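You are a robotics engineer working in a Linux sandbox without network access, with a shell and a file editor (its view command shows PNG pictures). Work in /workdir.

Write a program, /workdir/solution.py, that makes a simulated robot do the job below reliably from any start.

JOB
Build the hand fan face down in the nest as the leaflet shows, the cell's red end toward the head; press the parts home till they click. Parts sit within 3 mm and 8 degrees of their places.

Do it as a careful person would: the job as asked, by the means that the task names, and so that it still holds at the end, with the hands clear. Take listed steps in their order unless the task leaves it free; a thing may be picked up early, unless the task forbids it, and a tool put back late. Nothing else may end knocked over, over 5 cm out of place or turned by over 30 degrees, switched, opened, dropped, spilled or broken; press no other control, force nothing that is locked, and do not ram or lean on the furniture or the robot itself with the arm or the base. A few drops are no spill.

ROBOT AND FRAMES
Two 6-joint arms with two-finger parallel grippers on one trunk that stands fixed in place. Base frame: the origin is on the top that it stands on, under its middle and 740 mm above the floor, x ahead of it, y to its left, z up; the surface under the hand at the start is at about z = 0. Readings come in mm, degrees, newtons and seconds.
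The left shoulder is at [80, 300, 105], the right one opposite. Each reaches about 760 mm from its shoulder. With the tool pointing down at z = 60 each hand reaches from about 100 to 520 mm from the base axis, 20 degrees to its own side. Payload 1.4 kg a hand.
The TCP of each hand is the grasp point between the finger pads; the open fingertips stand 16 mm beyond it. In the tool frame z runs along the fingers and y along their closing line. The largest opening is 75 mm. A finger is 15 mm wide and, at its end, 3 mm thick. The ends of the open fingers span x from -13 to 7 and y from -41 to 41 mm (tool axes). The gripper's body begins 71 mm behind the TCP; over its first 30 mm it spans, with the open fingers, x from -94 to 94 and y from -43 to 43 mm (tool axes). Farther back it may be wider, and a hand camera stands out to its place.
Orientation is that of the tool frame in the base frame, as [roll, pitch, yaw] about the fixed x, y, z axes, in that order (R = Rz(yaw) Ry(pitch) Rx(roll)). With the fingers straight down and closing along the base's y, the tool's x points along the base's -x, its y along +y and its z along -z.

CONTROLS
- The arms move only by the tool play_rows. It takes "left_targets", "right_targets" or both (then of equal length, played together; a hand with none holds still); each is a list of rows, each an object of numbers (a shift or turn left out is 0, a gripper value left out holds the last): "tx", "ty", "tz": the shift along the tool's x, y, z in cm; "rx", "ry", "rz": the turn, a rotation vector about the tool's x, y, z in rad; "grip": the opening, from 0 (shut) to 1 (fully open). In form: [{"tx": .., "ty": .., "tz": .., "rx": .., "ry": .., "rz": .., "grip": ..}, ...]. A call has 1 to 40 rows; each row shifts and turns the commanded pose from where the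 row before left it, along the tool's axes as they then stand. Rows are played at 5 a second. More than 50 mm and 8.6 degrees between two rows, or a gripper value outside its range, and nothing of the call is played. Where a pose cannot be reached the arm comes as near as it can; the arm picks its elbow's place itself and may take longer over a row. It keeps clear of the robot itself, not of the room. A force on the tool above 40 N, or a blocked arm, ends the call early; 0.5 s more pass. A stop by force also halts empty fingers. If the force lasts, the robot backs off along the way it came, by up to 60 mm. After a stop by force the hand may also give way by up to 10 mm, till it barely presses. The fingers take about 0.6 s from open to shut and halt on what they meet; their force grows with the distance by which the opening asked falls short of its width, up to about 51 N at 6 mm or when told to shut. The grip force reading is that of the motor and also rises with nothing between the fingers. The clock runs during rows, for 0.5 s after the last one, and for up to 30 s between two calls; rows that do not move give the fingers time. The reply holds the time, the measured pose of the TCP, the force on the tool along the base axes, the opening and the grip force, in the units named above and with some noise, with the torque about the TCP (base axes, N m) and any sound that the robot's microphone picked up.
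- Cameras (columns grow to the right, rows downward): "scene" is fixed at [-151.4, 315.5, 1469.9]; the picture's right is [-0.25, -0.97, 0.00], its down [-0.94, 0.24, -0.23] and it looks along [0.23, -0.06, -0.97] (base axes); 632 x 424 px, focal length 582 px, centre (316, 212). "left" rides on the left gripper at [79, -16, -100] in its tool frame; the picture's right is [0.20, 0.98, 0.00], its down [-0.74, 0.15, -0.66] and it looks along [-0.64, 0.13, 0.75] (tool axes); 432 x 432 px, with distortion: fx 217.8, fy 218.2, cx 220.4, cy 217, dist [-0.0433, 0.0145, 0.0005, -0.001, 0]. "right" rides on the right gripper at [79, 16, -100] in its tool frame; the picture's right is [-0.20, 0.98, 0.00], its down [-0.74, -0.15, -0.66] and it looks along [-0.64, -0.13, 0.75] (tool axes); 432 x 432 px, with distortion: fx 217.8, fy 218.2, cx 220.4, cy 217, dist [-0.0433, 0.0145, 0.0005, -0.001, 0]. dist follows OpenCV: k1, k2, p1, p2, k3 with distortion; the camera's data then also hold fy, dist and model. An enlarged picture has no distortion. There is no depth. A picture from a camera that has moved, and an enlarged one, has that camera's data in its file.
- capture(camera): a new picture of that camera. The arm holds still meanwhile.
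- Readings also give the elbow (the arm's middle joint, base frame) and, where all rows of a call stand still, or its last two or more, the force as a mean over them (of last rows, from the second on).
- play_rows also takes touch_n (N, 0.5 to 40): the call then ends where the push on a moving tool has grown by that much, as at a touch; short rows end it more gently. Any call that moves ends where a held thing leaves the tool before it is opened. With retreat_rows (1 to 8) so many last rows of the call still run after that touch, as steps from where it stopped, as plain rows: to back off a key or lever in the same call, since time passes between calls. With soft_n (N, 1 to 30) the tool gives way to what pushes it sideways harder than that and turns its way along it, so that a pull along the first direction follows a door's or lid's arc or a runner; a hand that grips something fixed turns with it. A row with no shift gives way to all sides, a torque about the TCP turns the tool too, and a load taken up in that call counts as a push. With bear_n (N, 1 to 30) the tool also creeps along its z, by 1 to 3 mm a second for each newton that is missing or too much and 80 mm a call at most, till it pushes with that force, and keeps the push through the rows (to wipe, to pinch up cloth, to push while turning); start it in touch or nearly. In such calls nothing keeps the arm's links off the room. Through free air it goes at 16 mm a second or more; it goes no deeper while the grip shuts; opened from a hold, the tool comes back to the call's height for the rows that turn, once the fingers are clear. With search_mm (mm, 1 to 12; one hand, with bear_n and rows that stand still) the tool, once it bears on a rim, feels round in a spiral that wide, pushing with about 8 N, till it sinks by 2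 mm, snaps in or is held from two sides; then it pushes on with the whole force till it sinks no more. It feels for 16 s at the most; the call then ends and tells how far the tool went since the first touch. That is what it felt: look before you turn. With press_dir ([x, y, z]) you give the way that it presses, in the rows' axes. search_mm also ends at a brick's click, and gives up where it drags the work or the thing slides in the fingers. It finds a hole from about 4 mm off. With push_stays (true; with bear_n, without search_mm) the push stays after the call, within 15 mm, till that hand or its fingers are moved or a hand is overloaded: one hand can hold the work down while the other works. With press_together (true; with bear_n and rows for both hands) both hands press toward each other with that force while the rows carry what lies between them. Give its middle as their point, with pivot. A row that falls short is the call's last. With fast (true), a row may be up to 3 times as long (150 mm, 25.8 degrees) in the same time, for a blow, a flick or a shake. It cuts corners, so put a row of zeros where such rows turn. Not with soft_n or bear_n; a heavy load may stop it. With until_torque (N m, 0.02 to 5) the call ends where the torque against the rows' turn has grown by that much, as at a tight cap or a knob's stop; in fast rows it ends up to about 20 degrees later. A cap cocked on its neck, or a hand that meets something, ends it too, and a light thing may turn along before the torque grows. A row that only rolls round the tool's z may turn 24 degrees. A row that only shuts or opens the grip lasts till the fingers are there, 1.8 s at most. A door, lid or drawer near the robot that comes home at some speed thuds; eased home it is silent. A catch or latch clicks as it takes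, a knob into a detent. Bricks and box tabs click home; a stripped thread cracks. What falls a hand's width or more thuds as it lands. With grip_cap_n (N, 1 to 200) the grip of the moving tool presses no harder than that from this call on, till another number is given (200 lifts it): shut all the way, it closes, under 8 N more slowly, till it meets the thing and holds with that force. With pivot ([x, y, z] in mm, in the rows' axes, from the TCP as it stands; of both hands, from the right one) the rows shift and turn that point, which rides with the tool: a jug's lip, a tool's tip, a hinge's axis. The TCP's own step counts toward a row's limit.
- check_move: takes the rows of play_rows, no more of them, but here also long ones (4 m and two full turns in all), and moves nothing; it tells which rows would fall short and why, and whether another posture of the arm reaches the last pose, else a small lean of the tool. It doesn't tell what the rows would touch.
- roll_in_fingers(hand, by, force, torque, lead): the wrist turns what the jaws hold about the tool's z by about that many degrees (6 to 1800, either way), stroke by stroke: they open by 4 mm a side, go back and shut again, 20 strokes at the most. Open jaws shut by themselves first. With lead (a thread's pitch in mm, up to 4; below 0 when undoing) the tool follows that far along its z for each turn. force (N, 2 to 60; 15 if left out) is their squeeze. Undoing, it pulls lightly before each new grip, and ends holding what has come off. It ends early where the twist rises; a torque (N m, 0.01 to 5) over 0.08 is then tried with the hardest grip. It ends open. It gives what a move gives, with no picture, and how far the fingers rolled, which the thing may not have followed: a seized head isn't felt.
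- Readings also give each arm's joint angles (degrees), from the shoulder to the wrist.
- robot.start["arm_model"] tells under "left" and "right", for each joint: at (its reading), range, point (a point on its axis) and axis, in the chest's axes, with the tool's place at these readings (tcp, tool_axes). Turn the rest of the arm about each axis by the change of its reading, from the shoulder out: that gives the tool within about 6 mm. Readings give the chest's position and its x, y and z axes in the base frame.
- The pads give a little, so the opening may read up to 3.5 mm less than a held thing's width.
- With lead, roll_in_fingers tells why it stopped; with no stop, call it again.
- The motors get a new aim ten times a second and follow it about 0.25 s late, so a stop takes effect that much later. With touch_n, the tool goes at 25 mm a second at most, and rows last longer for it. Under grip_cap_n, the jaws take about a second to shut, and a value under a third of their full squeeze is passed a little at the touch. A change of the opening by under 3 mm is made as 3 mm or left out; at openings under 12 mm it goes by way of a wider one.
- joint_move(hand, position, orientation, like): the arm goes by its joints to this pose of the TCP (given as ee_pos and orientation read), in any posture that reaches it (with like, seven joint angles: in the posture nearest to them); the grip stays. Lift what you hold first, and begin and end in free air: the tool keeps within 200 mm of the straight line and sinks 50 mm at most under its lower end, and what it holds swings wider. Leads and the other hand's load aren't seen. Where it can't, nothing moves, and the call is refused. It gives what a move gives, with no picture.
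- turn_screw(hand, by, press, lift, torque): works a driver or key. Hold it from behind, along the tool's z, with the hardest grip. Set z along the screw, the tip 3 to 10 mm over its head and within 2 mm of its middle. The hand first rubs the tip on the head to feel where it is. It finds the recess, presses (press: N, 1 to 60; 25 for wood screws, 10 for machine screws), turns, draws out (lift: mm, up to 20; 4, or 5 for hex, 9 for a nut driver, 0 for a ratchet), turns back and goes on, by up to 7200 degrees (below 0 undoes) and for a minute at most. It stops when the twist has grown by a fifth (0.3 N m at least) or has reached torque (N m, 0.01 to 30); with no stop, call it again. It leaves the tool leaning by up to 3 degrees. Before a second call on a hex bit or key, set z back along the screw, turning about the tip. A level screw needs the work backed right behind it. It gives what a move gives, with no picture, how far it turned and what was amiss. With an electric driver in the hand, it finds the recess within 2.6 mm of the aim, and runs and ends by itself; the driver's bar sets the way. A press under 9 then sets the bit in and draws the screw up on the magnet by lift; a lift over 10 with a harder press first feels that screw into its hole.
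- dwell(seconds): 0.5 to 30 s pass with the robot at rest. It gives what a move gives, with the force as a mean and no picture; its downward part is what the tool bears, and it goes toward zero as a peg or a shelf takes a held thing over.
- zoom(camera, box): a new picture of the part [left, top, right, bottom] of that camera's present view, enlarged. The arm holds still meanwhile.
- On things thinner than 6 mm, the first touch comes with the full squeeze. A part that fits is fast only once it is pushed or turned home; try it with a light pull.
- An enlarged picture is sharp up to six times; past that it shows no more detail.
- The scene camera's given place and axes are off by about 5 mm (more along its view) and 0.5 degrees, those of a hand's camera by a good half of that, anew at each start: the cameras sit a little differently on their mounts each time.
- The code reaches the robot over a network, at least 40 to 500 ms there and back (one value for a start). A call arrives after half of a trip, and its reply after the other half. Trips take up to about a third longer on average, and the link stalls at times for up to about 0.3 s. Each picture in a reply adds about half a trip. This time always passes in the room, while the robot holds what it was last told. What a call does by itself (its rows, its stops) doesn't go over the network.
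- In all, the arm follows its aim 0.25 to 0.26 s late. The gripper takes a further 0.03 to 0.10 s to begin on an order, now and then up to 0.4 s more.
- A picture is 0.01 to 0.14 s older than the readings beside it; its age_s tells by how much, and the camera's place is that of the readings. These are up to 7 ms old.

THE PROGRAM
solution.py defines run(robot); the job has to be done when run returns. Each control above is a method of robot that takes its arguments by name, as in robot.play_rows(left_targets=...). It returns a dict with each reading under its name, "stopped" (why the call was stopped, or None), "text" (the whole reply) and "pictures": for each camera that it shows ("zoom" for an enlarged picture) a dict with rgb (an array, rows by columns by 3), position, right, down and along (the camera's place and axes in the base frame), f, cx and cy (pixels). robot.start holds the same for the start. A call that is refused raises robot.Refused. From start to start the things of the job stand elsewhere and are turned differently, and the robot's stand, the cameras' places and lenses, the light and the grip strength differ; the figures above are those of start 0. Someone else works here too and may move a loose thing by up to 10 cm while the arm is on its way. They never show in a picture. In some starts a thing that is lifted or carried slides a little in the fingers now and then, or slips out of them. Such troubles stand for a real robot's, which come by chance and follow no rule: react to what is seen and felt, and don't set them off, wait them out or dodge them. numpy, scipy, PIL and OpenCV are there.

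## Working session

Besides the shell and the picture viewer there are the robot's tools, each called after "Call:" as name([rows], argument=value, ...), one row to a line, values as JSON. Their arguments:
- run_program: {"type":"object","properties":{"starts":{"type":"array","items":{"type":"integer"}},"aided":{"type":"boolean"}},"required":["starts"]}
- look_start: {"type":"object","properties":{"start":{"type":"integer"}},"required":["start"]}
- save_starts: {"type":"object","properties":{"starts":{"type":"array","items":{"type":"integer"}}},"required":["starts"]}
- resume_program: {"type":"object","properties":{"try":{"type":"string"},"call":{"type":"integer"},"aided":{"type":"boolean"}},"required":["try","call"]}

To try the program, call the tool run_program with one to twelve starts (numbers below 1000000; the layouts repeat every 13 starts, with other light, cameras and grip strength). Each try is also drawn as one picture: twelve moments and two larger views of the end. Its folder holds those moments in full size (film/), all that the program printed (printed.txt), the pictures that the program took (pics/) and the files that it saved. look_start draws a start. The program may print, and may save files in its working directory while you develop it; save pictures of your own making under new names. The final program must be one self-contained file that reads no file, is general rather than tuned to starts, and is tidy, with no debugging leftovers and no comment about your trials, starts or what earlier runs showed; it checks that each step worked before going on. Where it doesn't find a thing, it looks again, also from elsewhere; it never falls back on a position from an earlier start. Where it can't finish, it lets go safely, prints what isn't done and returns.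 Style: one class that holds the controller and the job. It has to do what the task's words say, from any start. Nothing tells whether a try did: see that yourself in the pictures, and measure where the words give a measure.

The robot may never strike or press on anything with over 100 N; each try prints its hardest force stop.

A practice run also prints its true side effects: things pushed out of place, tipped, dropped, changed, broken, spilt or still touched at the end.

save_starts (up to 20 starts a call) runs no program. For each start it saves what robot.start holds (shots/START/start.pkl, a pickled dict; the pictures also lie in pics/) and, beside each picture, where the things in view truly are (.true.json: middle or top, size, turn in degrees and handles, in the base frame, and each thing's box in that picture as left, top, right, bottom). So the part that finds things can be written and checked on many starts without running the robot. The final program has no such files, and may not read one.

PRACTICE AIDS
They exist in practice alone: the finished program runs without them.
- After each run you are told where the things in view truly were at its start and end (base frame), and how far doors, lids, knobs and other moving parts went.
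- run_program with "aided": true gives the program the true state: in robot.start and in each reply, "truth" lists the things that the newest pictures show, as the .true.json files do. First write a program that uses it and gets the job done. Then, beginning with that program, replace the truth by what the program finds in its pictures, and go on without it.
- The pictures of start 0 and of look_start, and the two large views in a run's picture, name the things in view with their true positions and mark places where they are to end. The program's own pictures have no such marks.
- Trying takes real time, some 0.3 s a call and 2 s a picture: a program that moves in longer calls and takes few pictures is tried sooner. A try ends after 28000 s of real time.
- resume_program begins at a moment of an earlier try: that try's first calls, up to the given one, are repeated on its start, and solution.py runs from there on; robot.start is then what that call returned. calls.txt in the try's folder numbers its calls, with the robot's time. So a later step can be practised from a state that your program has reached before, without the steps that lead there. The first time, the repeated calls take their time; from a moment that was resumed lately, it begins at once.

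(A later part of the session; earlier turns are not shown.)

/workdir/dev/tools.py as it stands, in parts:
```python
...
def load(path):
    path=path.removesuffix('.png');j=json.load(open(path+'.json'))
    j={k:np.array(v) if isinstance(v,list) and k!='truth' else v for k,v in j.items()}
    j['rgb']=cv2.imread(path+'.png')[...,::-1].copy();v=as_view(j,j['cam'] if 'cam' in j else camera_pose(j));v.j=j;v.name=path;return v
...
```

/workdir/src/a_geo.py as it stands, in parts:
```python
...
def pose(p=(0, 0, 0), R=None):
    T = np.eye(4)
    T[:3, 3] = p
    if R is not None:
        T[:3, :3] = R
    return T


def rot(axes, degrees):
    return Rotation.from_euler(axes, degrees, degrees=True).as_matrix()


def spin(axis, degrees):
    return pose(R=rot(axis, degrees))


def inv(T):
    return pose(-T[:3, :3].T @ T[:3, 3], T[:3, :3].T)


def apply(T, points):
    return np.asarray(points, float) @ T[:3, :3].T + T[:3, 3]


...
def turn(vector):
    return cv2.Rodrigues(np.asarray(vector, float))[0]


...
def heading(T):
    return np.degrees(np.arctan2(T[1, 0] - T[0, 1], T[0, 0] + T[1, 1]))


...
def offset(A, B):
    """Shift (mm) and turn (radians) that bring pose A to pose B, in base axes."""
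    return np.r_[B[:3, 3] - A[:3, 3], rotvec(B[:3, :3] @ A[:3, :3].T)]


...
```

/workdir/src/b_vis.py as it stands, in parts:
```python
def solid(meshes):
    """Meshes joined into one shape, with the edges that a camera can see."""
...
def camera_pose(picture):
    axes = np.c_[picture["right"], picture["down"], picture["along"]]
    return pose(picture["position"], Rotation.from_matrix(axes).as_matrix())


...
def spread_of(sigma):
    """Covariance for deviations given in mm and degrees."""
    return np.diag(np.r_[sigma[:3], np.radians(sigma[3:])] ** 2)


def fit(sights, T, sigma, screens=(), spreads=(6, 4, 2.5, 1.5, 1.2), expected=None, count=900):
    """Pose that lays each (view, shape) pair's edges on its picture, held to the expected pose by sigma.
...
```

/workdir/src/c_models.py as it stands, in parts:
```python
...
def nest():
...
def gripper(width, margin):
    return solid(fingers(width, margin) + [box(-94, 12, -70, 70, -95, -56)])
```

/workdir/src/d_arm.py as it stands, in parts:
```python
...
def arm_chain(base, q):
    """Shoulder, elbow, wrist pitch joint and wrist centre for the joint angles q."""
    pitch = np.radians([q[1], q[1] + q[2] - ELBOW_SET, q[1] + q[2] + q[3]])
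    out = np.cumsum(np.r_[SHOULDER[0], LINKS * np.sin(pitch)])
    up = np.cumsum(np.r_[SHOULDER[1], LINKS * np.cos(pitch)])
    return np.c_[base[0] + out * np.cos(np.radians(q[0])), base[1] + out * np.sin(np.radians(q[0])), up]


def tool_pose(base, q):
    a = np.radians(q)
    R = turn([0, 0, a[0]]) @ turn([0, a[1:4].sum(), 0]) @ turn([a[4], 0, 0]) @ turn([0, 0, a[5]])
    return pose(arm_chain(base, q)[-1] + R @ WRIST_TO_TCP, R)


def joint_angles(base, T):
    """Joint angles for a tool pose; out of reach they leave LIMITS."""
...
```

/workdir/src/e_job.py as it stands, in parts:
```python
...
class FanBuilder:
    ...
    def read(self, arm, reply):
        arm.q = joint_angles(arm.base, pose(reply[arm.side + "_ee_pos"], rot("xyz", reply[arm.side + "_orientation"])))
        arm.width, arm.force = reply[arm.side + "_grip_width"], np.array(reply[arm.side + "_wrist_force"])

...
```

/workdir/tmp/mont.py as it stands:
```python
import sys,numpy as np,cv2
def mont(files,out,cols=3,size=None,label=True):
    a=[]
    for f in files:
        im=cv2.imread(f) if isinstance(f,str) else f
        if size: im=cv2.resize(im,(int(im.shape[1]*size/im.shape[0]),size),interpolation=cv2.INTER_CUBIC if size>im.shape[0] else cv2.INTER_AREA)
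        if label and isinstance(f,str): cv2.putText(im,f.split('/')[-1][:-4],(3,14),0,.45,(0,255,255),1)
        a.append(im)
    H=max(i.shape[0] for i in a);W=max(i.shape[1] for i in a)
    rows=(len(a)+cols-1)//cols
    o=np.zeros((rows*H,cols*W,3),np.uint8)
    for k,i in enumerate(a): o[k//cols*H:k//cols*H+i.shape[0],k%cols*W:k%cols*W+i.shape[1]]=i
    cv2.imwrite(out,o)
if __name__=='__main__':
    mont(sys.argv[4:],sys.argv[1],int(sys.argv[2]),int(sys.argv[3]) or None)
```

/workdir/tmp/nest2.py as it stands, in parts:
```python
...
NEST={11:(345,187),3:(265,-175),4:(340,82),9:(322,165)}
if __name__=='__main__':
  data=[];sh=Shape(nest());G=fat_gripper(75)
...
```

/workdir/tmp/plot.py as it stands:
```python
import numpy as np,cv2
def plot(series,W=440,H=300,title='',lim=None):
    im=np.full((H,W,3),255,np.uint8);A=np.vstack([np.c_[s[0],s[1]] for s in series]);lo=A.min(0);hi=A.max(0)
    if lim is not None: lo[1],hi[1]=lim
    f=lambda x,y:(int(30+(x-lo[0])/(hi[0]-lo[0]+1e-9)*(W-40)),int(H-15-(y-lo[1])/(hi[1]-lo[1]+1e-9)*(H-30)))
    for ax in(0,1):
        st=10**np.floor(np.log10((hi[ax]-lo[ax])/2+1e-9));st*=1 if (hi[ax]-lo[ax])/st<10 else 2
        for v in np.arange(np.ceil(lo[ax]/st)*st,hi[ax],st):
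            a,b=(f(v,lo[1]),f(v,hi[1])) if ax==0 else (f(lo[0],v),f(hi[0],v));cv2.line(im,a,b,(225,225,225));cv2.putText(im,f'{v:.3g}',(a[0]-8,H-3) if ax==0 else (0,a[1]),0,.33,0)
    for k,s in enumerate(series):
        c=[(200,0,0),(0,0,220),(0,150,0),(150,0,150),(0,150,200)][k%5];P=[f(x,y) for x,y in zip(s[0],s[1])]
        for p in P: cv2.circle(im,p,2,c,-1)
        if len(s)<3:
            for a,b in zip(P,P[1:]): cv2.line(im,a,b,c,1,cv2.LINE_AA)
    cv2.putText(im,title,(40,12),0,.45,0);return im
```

View /workdir/tmp/a.png

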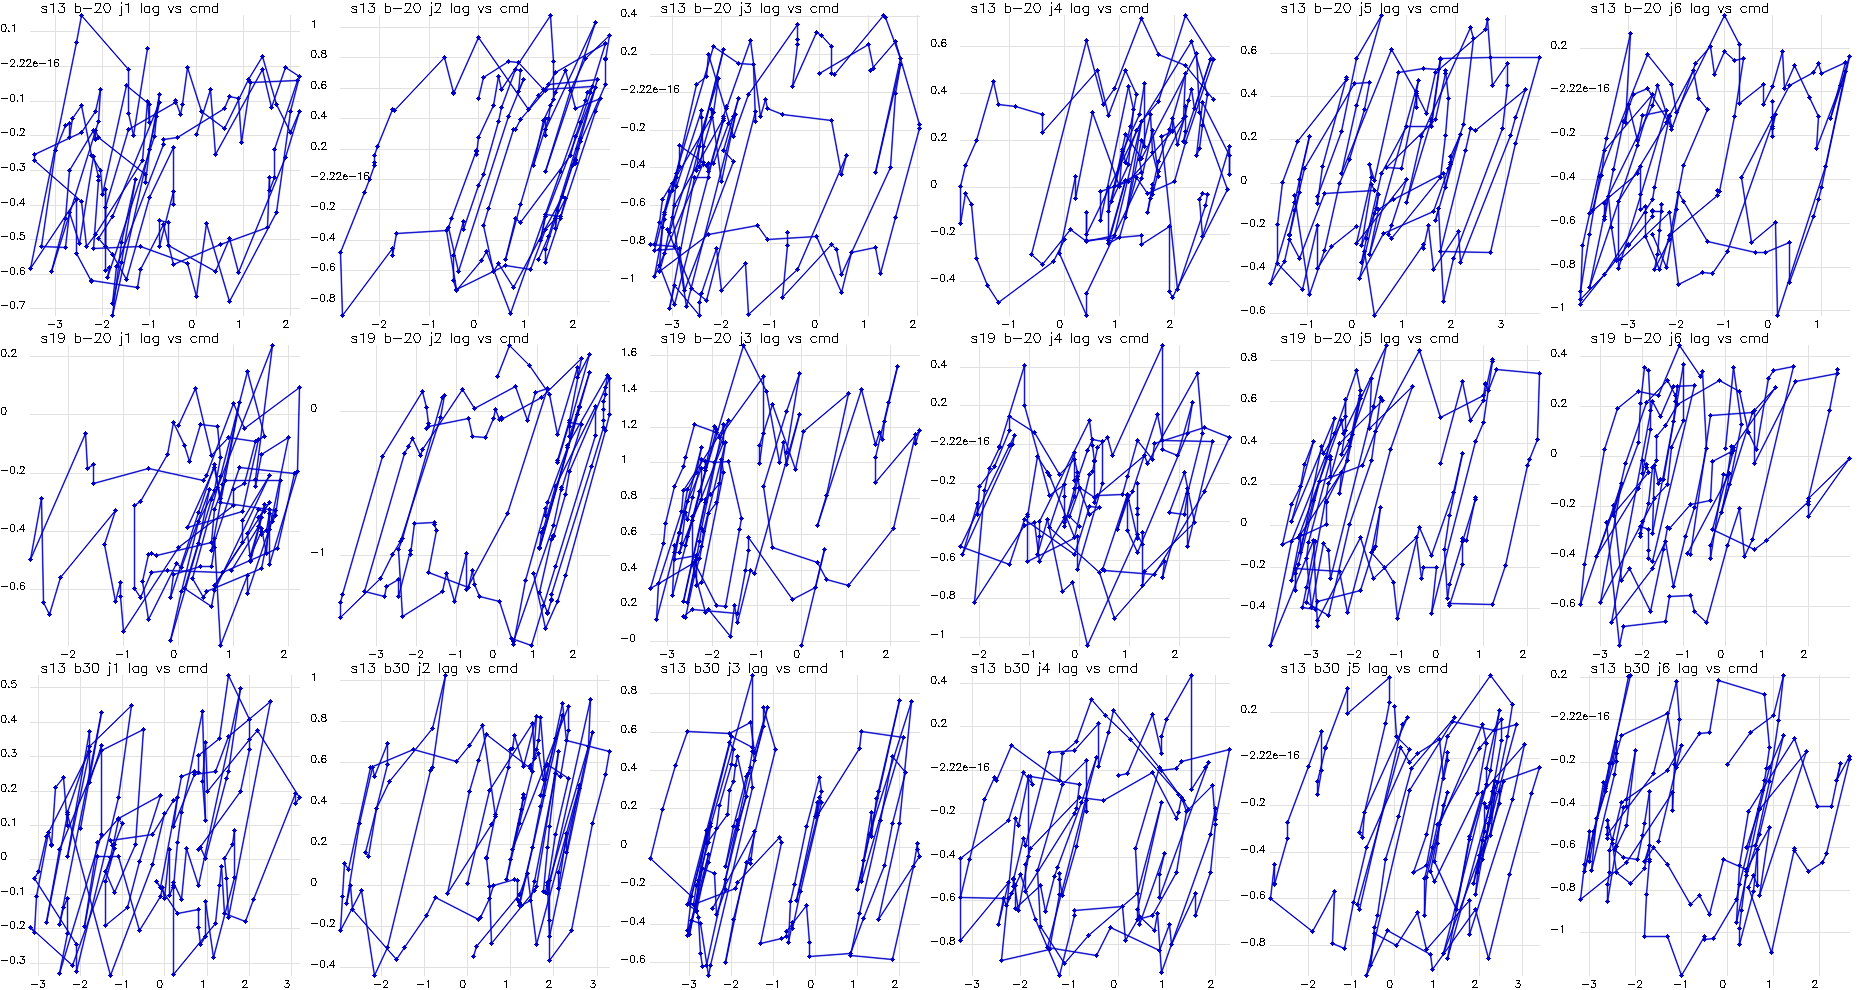

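```bash
cd /workdir && cat > tmp/fr2.py <<'E'
exec(open('dev/tools.py').read())
from plot import plot
ims=[]
for s,b in((13,-20),(19,-20),(13,30),(19,30)):
    L=[l for l in pickle.load(open(f'runs/015_start{s}/log.pk','rb')) if l[0]==b];c=np.array([l[1] for l in L]);q=np.array([l[2] for l in L])
    R=[]
    for j in range(6):
        pre=c[1:,j]-q[:-1,j];dq=np.diff(q[:,j])
        f=lambda p:dq-(pre-np.clip(pre,p[0]-p[1],p[0]+p[1]))
        r=least_squares(f,[np.mean(c[:,j]-q[:,j]),.3]);R.append(r.fun)
        print(s,b,j+1,'centre,h',r.x,'rms',r.fun.std().round(3))
        if (s,b)!=(19,30): ims.append(plot([(pre-r.x[0],dq,0)],310,330,f's{s} b{b} j{j+1} dq vs lag before'))
    R=np.array(R).T;print(np.corrcoef(R.T))
mont(ims,'tmp/a.png',6)
L=[l for l in pickle.load(open(f'runs/015_start13/log.pk','rb')) if l[0]==-20];c=np.array([l[1] for l in L]);q=np.array([l[2] for l in L])
for i in range(30,44):print(c[i]-c[i-1],q[i]-q[i-1],c[i]-q[i])
E
python3 tmp/fr2.py | grep -v '^ \[' 
```

```text
13 -20 1 centre,h [-0.33  0.21] rms 0.097
13 -20 2 centre,h [0.09 0.62] rms 0.113
13 -20 3 centre,h [-0.43  0.51] rms 0.158
13 -20 4 centre,h [0.08 0.3 ] rms 0.147
13 -20 5 centre,h [0.1  0.41] rms 0.111
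13 -20 6 centre,h [-0.34  0.39] rms 0.112
[[ 1.    0.03 -0.   -0.03  0.41  0.4 ]
19 -20 1 centre,h [-0.35  0.21] rms 0.112
19 -20 2 centre,h [-0.59  0.74] rms 0.131
19 -20 3 centre,h [0.76 0.48] rms 0.138
19 -20 4 centre,h [-0.29  0.28] rms 0.16
19 -20 5 centre,h [0.17 0.45] rms 0.12
19 -20 6 centre,h [-0.1   0.33] rms 0.129
[[ 1.    0.13  0.01  0.13  0.43  0.4 ]
13 30 1 centre,h [0.08 0.21] rms 0.104
13 30 2 centre,h [0.27 0.43] rms 0.107
13 30 3 centre,h [0.06 0.49] rms 0.127
13 30 4 centre,h [-0.32  0.36] rms 0.131
13 30 5 centre,h [-0.3   0.41] rms 0.106
13 30 6 centre,h [-0.44  0.39] rms 0.129
[[ 1.    0.04 -0.04 -0.08  0.45  0.41]
19 30 1 centre,h [0.23 0.24] rms 0.139
19 30 2 centre,h [-0.46  0.58] rms 0.133
19 30 3 centre,h [0.3  0.52] rms 0.136
19 30 4 centre,h [0.07 0.33] rms 0.121
19 30 5 centre,h [-0.42  0.38] rms 0.098
19 30 6 centre,h [-0.02  0.35] rms 0.148
[[ 1.    0.1   0.    0.02  0.33  0.44]
[ 0.05  0.    0.1   0.   -0.2   0.  ] [ 0.12  0.   -0.1   0.09  0.    0.02] [-0.37  0.19 -0.64 -0.54 -0.55 -0.47]
[ 0.5  0.   1.  -0.5 -0.1 -1. ] [ 0.18  0.02  0.12 -0.76 -0.53 -0.82] [-0.05  0.16  0.24 -0.28 -0.11 -0.65]
[ 0.5   0.05  0.5   0.3  -0.05 -0.2 ] [ 0.56 -0.07  0.59 -0.03  0.01 -0.04] [-0.11  0.28  0.15  0.05 -0.17 -0.81]
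[ 0.   0.3  0.3  0.   0.5 -0.3] [ 0.05  0.09  0.3   0.09  0.1  -0.45] [-0.16  0.49  0.15 -0.05  0.23 -0.66]
[-0.05  0.1   0.05  0.3  -0.2   0.  ] [-0.11 -0.09  0.35 -0.06 -0.1  -0.11] [-0.1   0.67 -0.15  0.32  0.12 -0.55]
[-0.1   0.05  0.    0.5   0.    0.  ] [ 0.07  0.14 -0.05  0.81  0.03 -0.03] [-0.27  0.59 -0.1   0.    0.1  -0.52]
[-1.    1.   -1.    0.05  0.   -0.1 ] [-0.79  0.51 -0.01 -0.11  0.01 -0.09] [-0.49  1.08 -1.1   0.16  0.08 -0.54]
[-0.2   0.05 -0.3   0.05 -0.1   0.  ] [-0.17  0.35 -0.36  0.1   0.   -0.07] [-0.52  0.78 -1.04  0.11 -0.02 -0.47]
[-0.1   0.   -0.5   0.2  -0.05  0.  ] [-0.23  0.25 -0.81  0.06 -0.12 -0.13] [-0.39  0.53 -0.73  0.24  0.05 -0.34]
[-1.   -0.2   0.05  1.   -1.   -0.05] [-1.12 -0.06  0.07  0.62 -0.88 -0.02] [-0.27  0.39 -0.74  0.62 -0.07 -0.37]
[ 0.  -0.2  1.   0.3 -0.3 -1. ] [-0.02  0.1   0.18  0.53 -0.25 -0.82] [-0.25  0.09  0.07  0.39 -0.12 -0.55]
[ 1.    0.3  -0.1  -0.1  -0.2   0.05] [ 0.94 -0.01  0.08  0.03  0.    0.04] [-0.19  0.4  -0.11  0.26 -0.33 -0.54]
[ 0.3   0.05 -0.2  -0.05  1.    0.2 ] [ 0.24 -0.03 -0.02  0.05  0.2   0.04] [-0.13  0.49 -0.29  0.17  0.47 -0.38]
[ 0.1   0.1  -0.1  -0.05 -0.05  0.05] [ 0.03  0.01  0.01 -0.02  0.   -0.07] [-0.07  0.57 -0.39  0.13  0.42 -0.27]
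```

View /workdir/tmp/a.png

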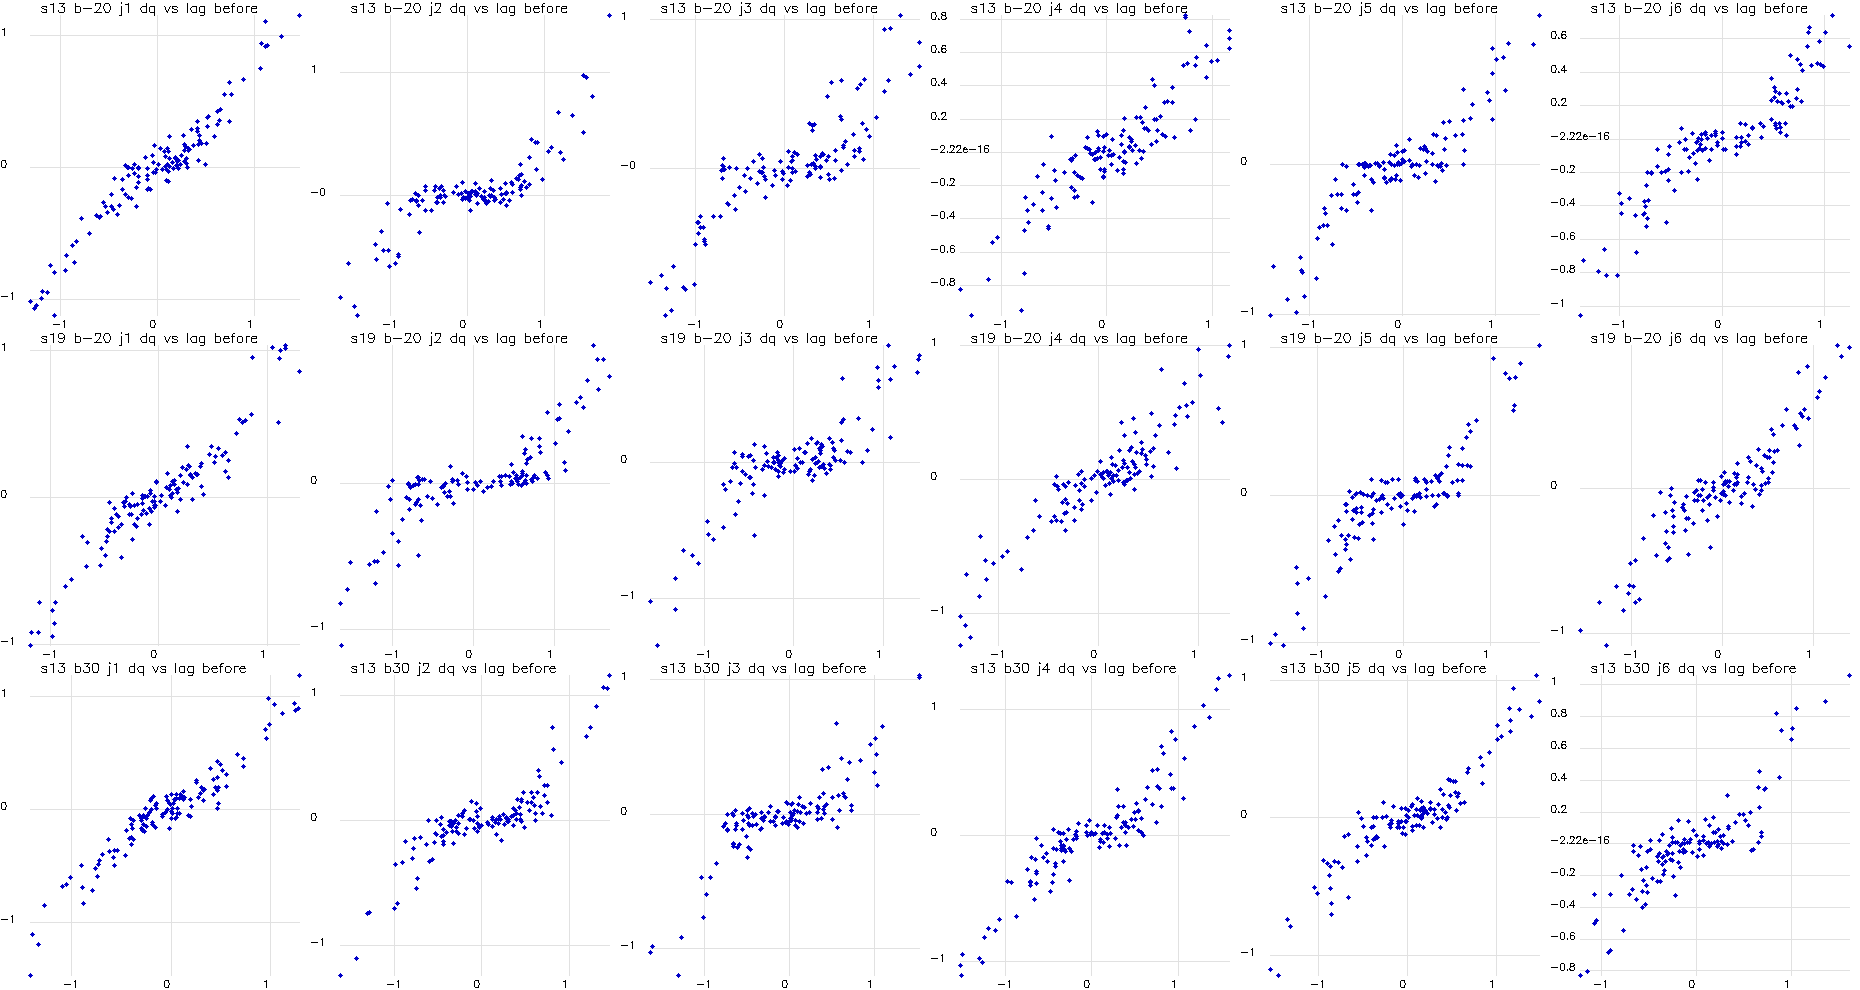

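```bash
cd /workdir
cat > tmp/kin3.py <<'E'
exec(open('dev/tools.py').read())
sets=[]
for s in(11,9):
    D=pickle.load(open(f'runs/014_start{s}/cal.pk','rb'))
    S=[];prev={'left':np.array([75,0,0,0,0,0.]),'right':np.array([-75,0,0,0,0,0.])}
    for side,q,seen,w in D['sights']:
        S.append((side,q,np.sign(q-prev[side]),seen,w));prev[side]=q
    sets.append((s,S,{k:(v[0],v[3]) for k,v in D['arms'].items()},D['nest']))
P,N=pickle.load(open('tmp/nest.pk','rb'))
for s in(11,3,4,9):
    S=[];prev=None;arms={}
    for s_,name,T,q in N:
        if s_!=s or '/nh' not in name: continue
        v=load(name);side='left' if s!=3 else 'right';base=np.array([60,300 if s!=3 else -300.])
        st=pickle.load(open(f'shots/{s}/start.pkl','rb'))
        X0=inv(pose(st[side+'_ee_pos'],rot('xyz',st[side+'_orientation'])))@camera_pose(st['pictures'][side]);arms[side]=(base,X0)
        qq=joint_angles(base,v.T@inv(X0))
        _,_,C=fit([(v,solid(nest()))],T,[20,20,20,4,4,4],[(gripper(75,2),v.j['T'])],(1.2,))
        w=np.linalg.cholesky(np.linalg.inv(4*C+spread_of([.5,.5,.4,.1,.1,.1]))).T
        S.append((side,qq,np.sign(qq-prev) if prev is not None else np.zeros(6),inv(v.T)@T,w));prev=qq;T0=T
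    sets.append((100+s,S,arms,pose([*T0[:2,3],0],rot('z',-90))))
pickle.dump(sets,open('tmp/sets.pk','wb'));print([len(s[1]) for s in sets])
E
python3 tmp/kin3.py
cat > tmp/kin4.py <<'E'
exec(open('dev/tools.py').read())
sets=pickle.load(open('tmp/sets.pk','rb'))
def torques(base,q):
    ch=arm_chain(base,q);T=tool_pose(base,q);r=lambda p:((p[:2]-base)@[np.cos(np.radians(q[0])),np.sin(np.radians(q[0]))])
    com=apply(T,[-35,0,-105]);m=[(1.2,(ch[0]+ch[1])/2),(1.0,(ch[1]+ch[2])/2),(.8,ch[3]),(.8,com)]
    t=[sum(w*(r(p)-r(ch[k])) for w,p in m[k:])*.0098 for k in range(3)]
    return np.array([0,*t,-.8*.0098*((com-ch[3])[:2]@[-np.sin(np.radians(q[0])),np.cos(np.radians(q[0]))])*-1,0])
G={'back':np.array([.3,.3,.3,.3,.3,.3]),'sag':np.array([.3,.3,1,1]),'tilt':np.array([1.,1,3]),'fing':np.array([2.,2.]),'link':np.array([2.,2,2,2])}
def solve(sub,opts):
  for s,S,arms,N in sub:
    sides=list(arms);fing=s<100
    sig=np.r_[.7,.7,1,2,2,2,([1,.5,1] if fing else [5,3,5]),np.radians([.25]*3),*[G[o] for o in opts]];n=len(sig)
    tq=[torques(arms[x[0]][0],x[1]) for x in S]
    def res(x,raw=False):
        Nn=pose([x[0],x[1],0],rot('z',x[2]));out=[]
        for (side,q,d,seen,w),t in zip(S,tq):
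            k=sides.index(side);v=x[3+n*k:3+n*k+n]*sig;base,M=arms[side];qq=q+v[:6];i=12;B=np.eye(4)
            for o in opts:
                p=v[i:i+len(G[o])];i+=len(p)
                if o=='back':qq=qq-p*d
                if o=='sag':qq=qq+np.r_[0,p,0]*t
                if o=='tilt':B=pose([*base,p[2]])@spin('xy',p[:2])@pose([*-base,0])
            o=offset(Nn,B@tool_pose(base,qq)@pose(v[6:9],turn(v[9:12]))@M@seen);out.append(o*[1,1,1,57.3,57.3,57.3] if raw else w@o)
        return np.array(out) if raw else np.concatenate([x[3:]]+out)
    r=least_squares(res,np.r_[N[:2,3],heading(N),np.zeros(n*len(sides))],loss='soft_l1',f_scale=2.5)
    print(s,opts,'cost %.0f'%r.cost,res(r.x,True).std(0))
    if opts:
      for k,side in enumerate(sides): v=r.x[3+n*k:3+n*k+n]*sig;print('     ',side[0],v[:9],'|',v[12:])
if __name__=='__main__':
  solve(sets,[]);solve(sets,['back']);solve(sets,['back','tilt']);solve(sets[2:],['back','sag'])
E
python3 tmp/kin4.py
```

```text
[14, 14, 26, 26, 26, 26]
11 [] cost 85 [0.97 1.18 0.66 0.39 0.22 0.21]
9 [] cost 93 [0.96 1.05 0.69 0.4  0.24 0.26]
111 [] cost 64 [0.33 0.69 0.46 0.2  0.1  0.18]
103 [] cost 76 [0.61 0.72 0.39 0.14 0.15 0.18]
104 [] cost 106 [0.54 0.81 0.8  0.14 0.1  0.16]
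109 [] cost 78 [0.53 0.75 0.47 0.32 0.2  0.16]
11 ['back'] cost 46 [0.73 0.57 0.64 0.35 0.18 0.19]
      l [-0.38 -0.22  0.62 -1.18 -1.8   0.06 -2.43  0.57 -0.93] | [ 0.13 -0.   -0.05  0.11 -0.03  0.09]
      r [-0.5   0.75 -0.61 -0.45 -0.93 -0.76  0.07 -0.05 -1.45] | [ 0.17 -0.04 -0.06  0.17  0.1  -0.01]
9 ['back'] cost 51 [0.57 0.71 0.61 0.4  0.2  0.21]
      l [-0.78 -0.16  0.29 -1.31  1.01  0.38 -2.46  0.16 -0.81] | [ 0.1  -0.02 -0.07  0.08  0.03  0.04]
      r [-0.9   0.92 -0.34  1.2   0.55 -1.79  0.9   0.05 -1.2 ] | [0.16 0.03 0.05 0.18 0.15 0.01]
111 ['back'] cost 31 [0.28 0.33 0.4  0.21 0.11 0.06]
      l [ 0.05 -0.63  1.36 -1.34 -1.62 -0.3   0.91 -1.63 -3.93] | [ 0.14 -0.03 -0.01  0.03  0.03  0.05]
103 ['back'] cost 38 [0.54 0.37 0.36 0.08 0.11 0.09]
      r [-0.02  0.13  1.15  1.6  -1.59  1.31  1.2   0.   -1.89] | [ 0.15  0.01 -0.03  0.07  0.07  0.01]
104 ['back'] cost 59 [0.43 0.44 0.66 0.11 0.08 0.07]
      l [ 0.09  0.54 -0.09 -0.08  0.46  0.52 -2.06  0.31  1.56] | [0.15 0.1  0.03 0.03 0.08 0.02]
109 ['back'] cost 39 [0.39 0.35 0.4  0.3  0.19 0.06]
      l [ 0.11 -0.21  0.24 -0.88  0.99  0.82  4.69 -2.61 -2.79] | [0.17 0.   0.02 0.04 0.1  0.  ]
11 ['back', 'tilt'] cost 33 [0.49 0.49 0.56 0.3  0.15 0.16]
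      l [ 0.13  0.03 -0.44  0.16 -1.24  0.11 -2.1   0.56 -1.59] | [ 0.14  0.02  0.01  0.07  0.05  0.09  0.3  -0.92 -6.81]
      r [-0.15  0.16 -0.53 -0.32 -0.96 -0.79  0.21 -0.1  -1.82] | [ 0.16 -0.04 -0.06  0.13  0.07  0.01 -0.51  0.07 -0.29]
9 ['back', 'tilt'] cost 28 [0.39 0.55 0.33 0.32 0.12 0.2 ]
      l [-0.37 -0.33 -0.44 -0.16  1.42  0.49 -1.79  0.23 -1.6 ] | [ 0.09  0.   -0.03  0.09  0.09  0.03  0.47 -0.57 -5.25]
      r [-0.78  0.32 -0.38  1.34  0.18 -1.69  0.75  0.03 -1.81] | [ 0.17 -0.06 -0.03  0.18  0.08  0.05 -0.8  -0.44 -0.85]
111 ['back', 'tilt'] cost 13 [0.2  0.27 0.22 0.1  0.11 0.04]
      l [ 0.    0.56  0.88 -1.16 -1.25 -0.13  0.96 -1.5  -4.07] | [ 0.15  0.01 -0.01  0.04  0.05  0.04  0.12 -1.01 -0.98]
103 ['back', 'tilt'] cost 20 [0.28 0.23 0.13 0.08 0.09 0.08]
      r [ 0.01 -0.29  0.66  2.4  -2.03  1.33  0.83 -0.25 -5.9 ] | [ 0.16  0.01 -0.01  0.08  0.05  0.02 -0.5  -0.26 -7.37]
104 ['back', 'tilt'] cost 12 [0.19 0.24 0.18 0.09 0.09 0.04]
      l [-0.    0.89  0.14 -0.05  1.28  0.59 -2.36  0.52 -0.76] | [ 0.14  0.03  0.02  0.04  0.07  0.03  0.37 -1.08 -2.36]
109 ['back', 'tilt'] cost 31 [0.32 0.29 0.34 0.3  0.19 0.04]
      l [ 0.09  0.17 -0.14 -0.55  1.26  1.06  4.56 -2.7  -4.37] | [ 0.17  0.01  0.02  0.04  0.08  0.01  0.14 -0.46 -3.11]
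111 ['back', 'sag'] cost 27 [0.24 0.3  0.36 0.22 0.11 0.06]
      l [ 0.05 -0.92  0.29 -1.38 -1.63 -0.32  0.77 -1.56 -4.08] | [ 0.14 -0.03 -0.01  0.02  0.04  0.05  0.03  0.24  0.02 -0.15]
103 ['back', 'sag'] cost 26 [0.31 0.21 0.31 0.11 0.08 0.09]
      r [-0.02 -0.62  0.12  2.08 -1.65  1.63  1.27 -0.22  0.27] | [ 0.15  0.01 -0.01  0.06  0.07  0.01  0.09  0.16  0.71  1.46]
104 ['back', 'sag'] cost 52 [0.36 0.39 0.62 0.12 0.09 0.07]
      l [ 0.09 -0.51  0.23 -0.24  0.47  0.5  -2.27  0.3   1.3 ] | [0.14 0.1  0.01 0.01 0.09 0.02 0.09 0.06 0.37 0.13]
109 ['back', 'sag'] cost 34 [0.28 0.33 0.36 0.29 0.18 0.05]
      l [ 0.12 -0.7   0.08 -0.7   1.01  0.93  4.72 -2.7  -1.96] | [0.16 0.   0.01 0.02 0.1  0.   0.05 0.03 0.49 0.6 ]
```

```bash
cd /workdir && ls -la . src dev tmp | head -120
```

```text
.:
total 84
drwxr-xr-x 10 agent agent  4096 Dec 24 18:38 .
drwxr-xr-x 22 root  root   4096 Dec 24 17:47 ..
drwxr-xr-x  2 agent agent  4096 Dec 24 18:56 __pycache__
drwxr-xr-x  2 agent agent  4096 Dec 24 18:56 dev
-rwxr-xr-x  1 agent agent   169 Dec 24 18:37 mk
drwxr-xr-x  2 agent agent  4096 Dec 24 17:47 pics
drwxr-xr-x 31 agent agent  4096 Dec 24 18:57 runs
drwxr-xr-x 15 agent agent  4096 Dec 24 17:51 shots
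-rw-r--r--  1 agent agent 35859 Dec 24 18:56 solution.py
drwxr-xr-x  2 agent agent  4096 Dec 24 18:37 src
drwxr-xr-x  3 agent agent  4096 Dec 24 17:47 start0
drwxr-xr-x  2 agent agent  4096 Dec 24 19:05 tmp

dev:
total 60
drwxr-xr-x  2 agent agent 4096 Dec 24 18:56 .
drwxr-xr-x 10 agent agent 4096 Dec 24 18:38 ..
-rw-r--r--  1 agent agent  541 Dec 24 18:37 devlib.py
-rw-r--r--  1 agent agent 3044 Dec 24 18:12 geo.py
-rw-r--r--  1 agent agent 5218 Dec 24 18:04 lib0.py
-rw-r--r--  1 agent agent 1872 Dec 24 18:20 t1.py
-rw-r--r--  1 agent agent 4597 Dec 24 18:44 t2.py
-rw-r--r--  1 agent agent 1203 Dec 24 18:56 t3.py
-rw-r--r--  1 agent agent 4281 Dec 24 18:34 tools.py
-rw-r--r--  1 agent agent 9351 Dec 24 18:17 vis.py

src:
total 52
drwxr-xr-x  2 agent agent  4096 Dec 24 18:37 .
drwxr-xr-x 10 agent agent  4096 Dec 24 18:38 ..
-rw-r--r--  1 agent agent  4013 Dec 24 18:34 a_geo.py
-rw-r--r--  1 agent agent  9024 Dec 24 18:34 b_vis.py
-rw-r--r--  1 agent agent  1358 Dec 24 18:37 c_models.py
-rw-r--r--  1 agent agent  4638 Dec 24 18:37 d_arm.py
-rw-r--r--  1 agent agent 15623 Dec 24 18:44 e_job.py

tmp:
total 9216
drwxr-xr-x  2 agent agent    4096 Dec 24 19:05 .
drwxr-xr-x 10 agent agent    4096 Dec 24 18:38 ..
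-rw-r--r--  1 agent agent  138336 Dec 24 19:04 a.png
-rw-r--r--  1 agent agent     782 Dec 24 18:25 a011.py
-rw-r--r--  1 agent agent    1068 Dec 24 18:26 a011b.py
-rw-r--r--  1 agent agent 1358914 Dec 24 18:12 b.png
-rw-r--r--  1 agent agent 2527608 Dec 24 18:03 c.png
-rw-r--r--  1 agent agent     277 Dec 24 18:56 cal.py
-rw-r--r--  1 agent agent    2244 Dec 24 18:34 fing.py
-rw-r--r--  1 agent agent     380 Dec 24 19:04 fr.py
-rw-r--r--  1 agent agent     909 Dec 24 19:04 fr2.py
-rw-r--r--  1 agent agent    1738 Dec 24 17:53 kin.py
-rw-r--r--  1 agent agent    2831 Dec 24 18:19 kin2.py
-rw-r--r--  1 agent agent    1299 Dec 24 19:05 kin3.py
-rw-r--r--  1 agent agent    1961 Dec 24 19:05 kin4.py
-rw-r--r--  1 agent agent     785 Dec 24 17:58 mont.py
-rw-r--r--  1 agent agent   31094 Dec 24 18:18 nest.pk
-rw-r--r--  1 agent agent    1204 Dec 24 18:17 nest.py
-rw-r--r--  1 agent agent    1822 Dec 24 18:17 nest2.py
-rw-r--r--  1 agent agent     762 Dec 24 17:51 ov.py
-rw-r--r--  1 agent agent 2379848 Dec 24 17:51 ov0.png
-rw-r--r--  1 agent agent  440379 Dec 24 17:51 ov12.png
-rw-r--r--  1 agent agent 2383416 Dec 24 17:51 ov6.png
-rw-r--r--  1 agent agent    1015 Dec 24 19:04 plot.py
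-rw-r--r--  1 agent agent     229 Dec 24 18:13 r1.py
-rw-r--r--  1 agent agent   89806 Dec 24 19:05 sets.pk
```

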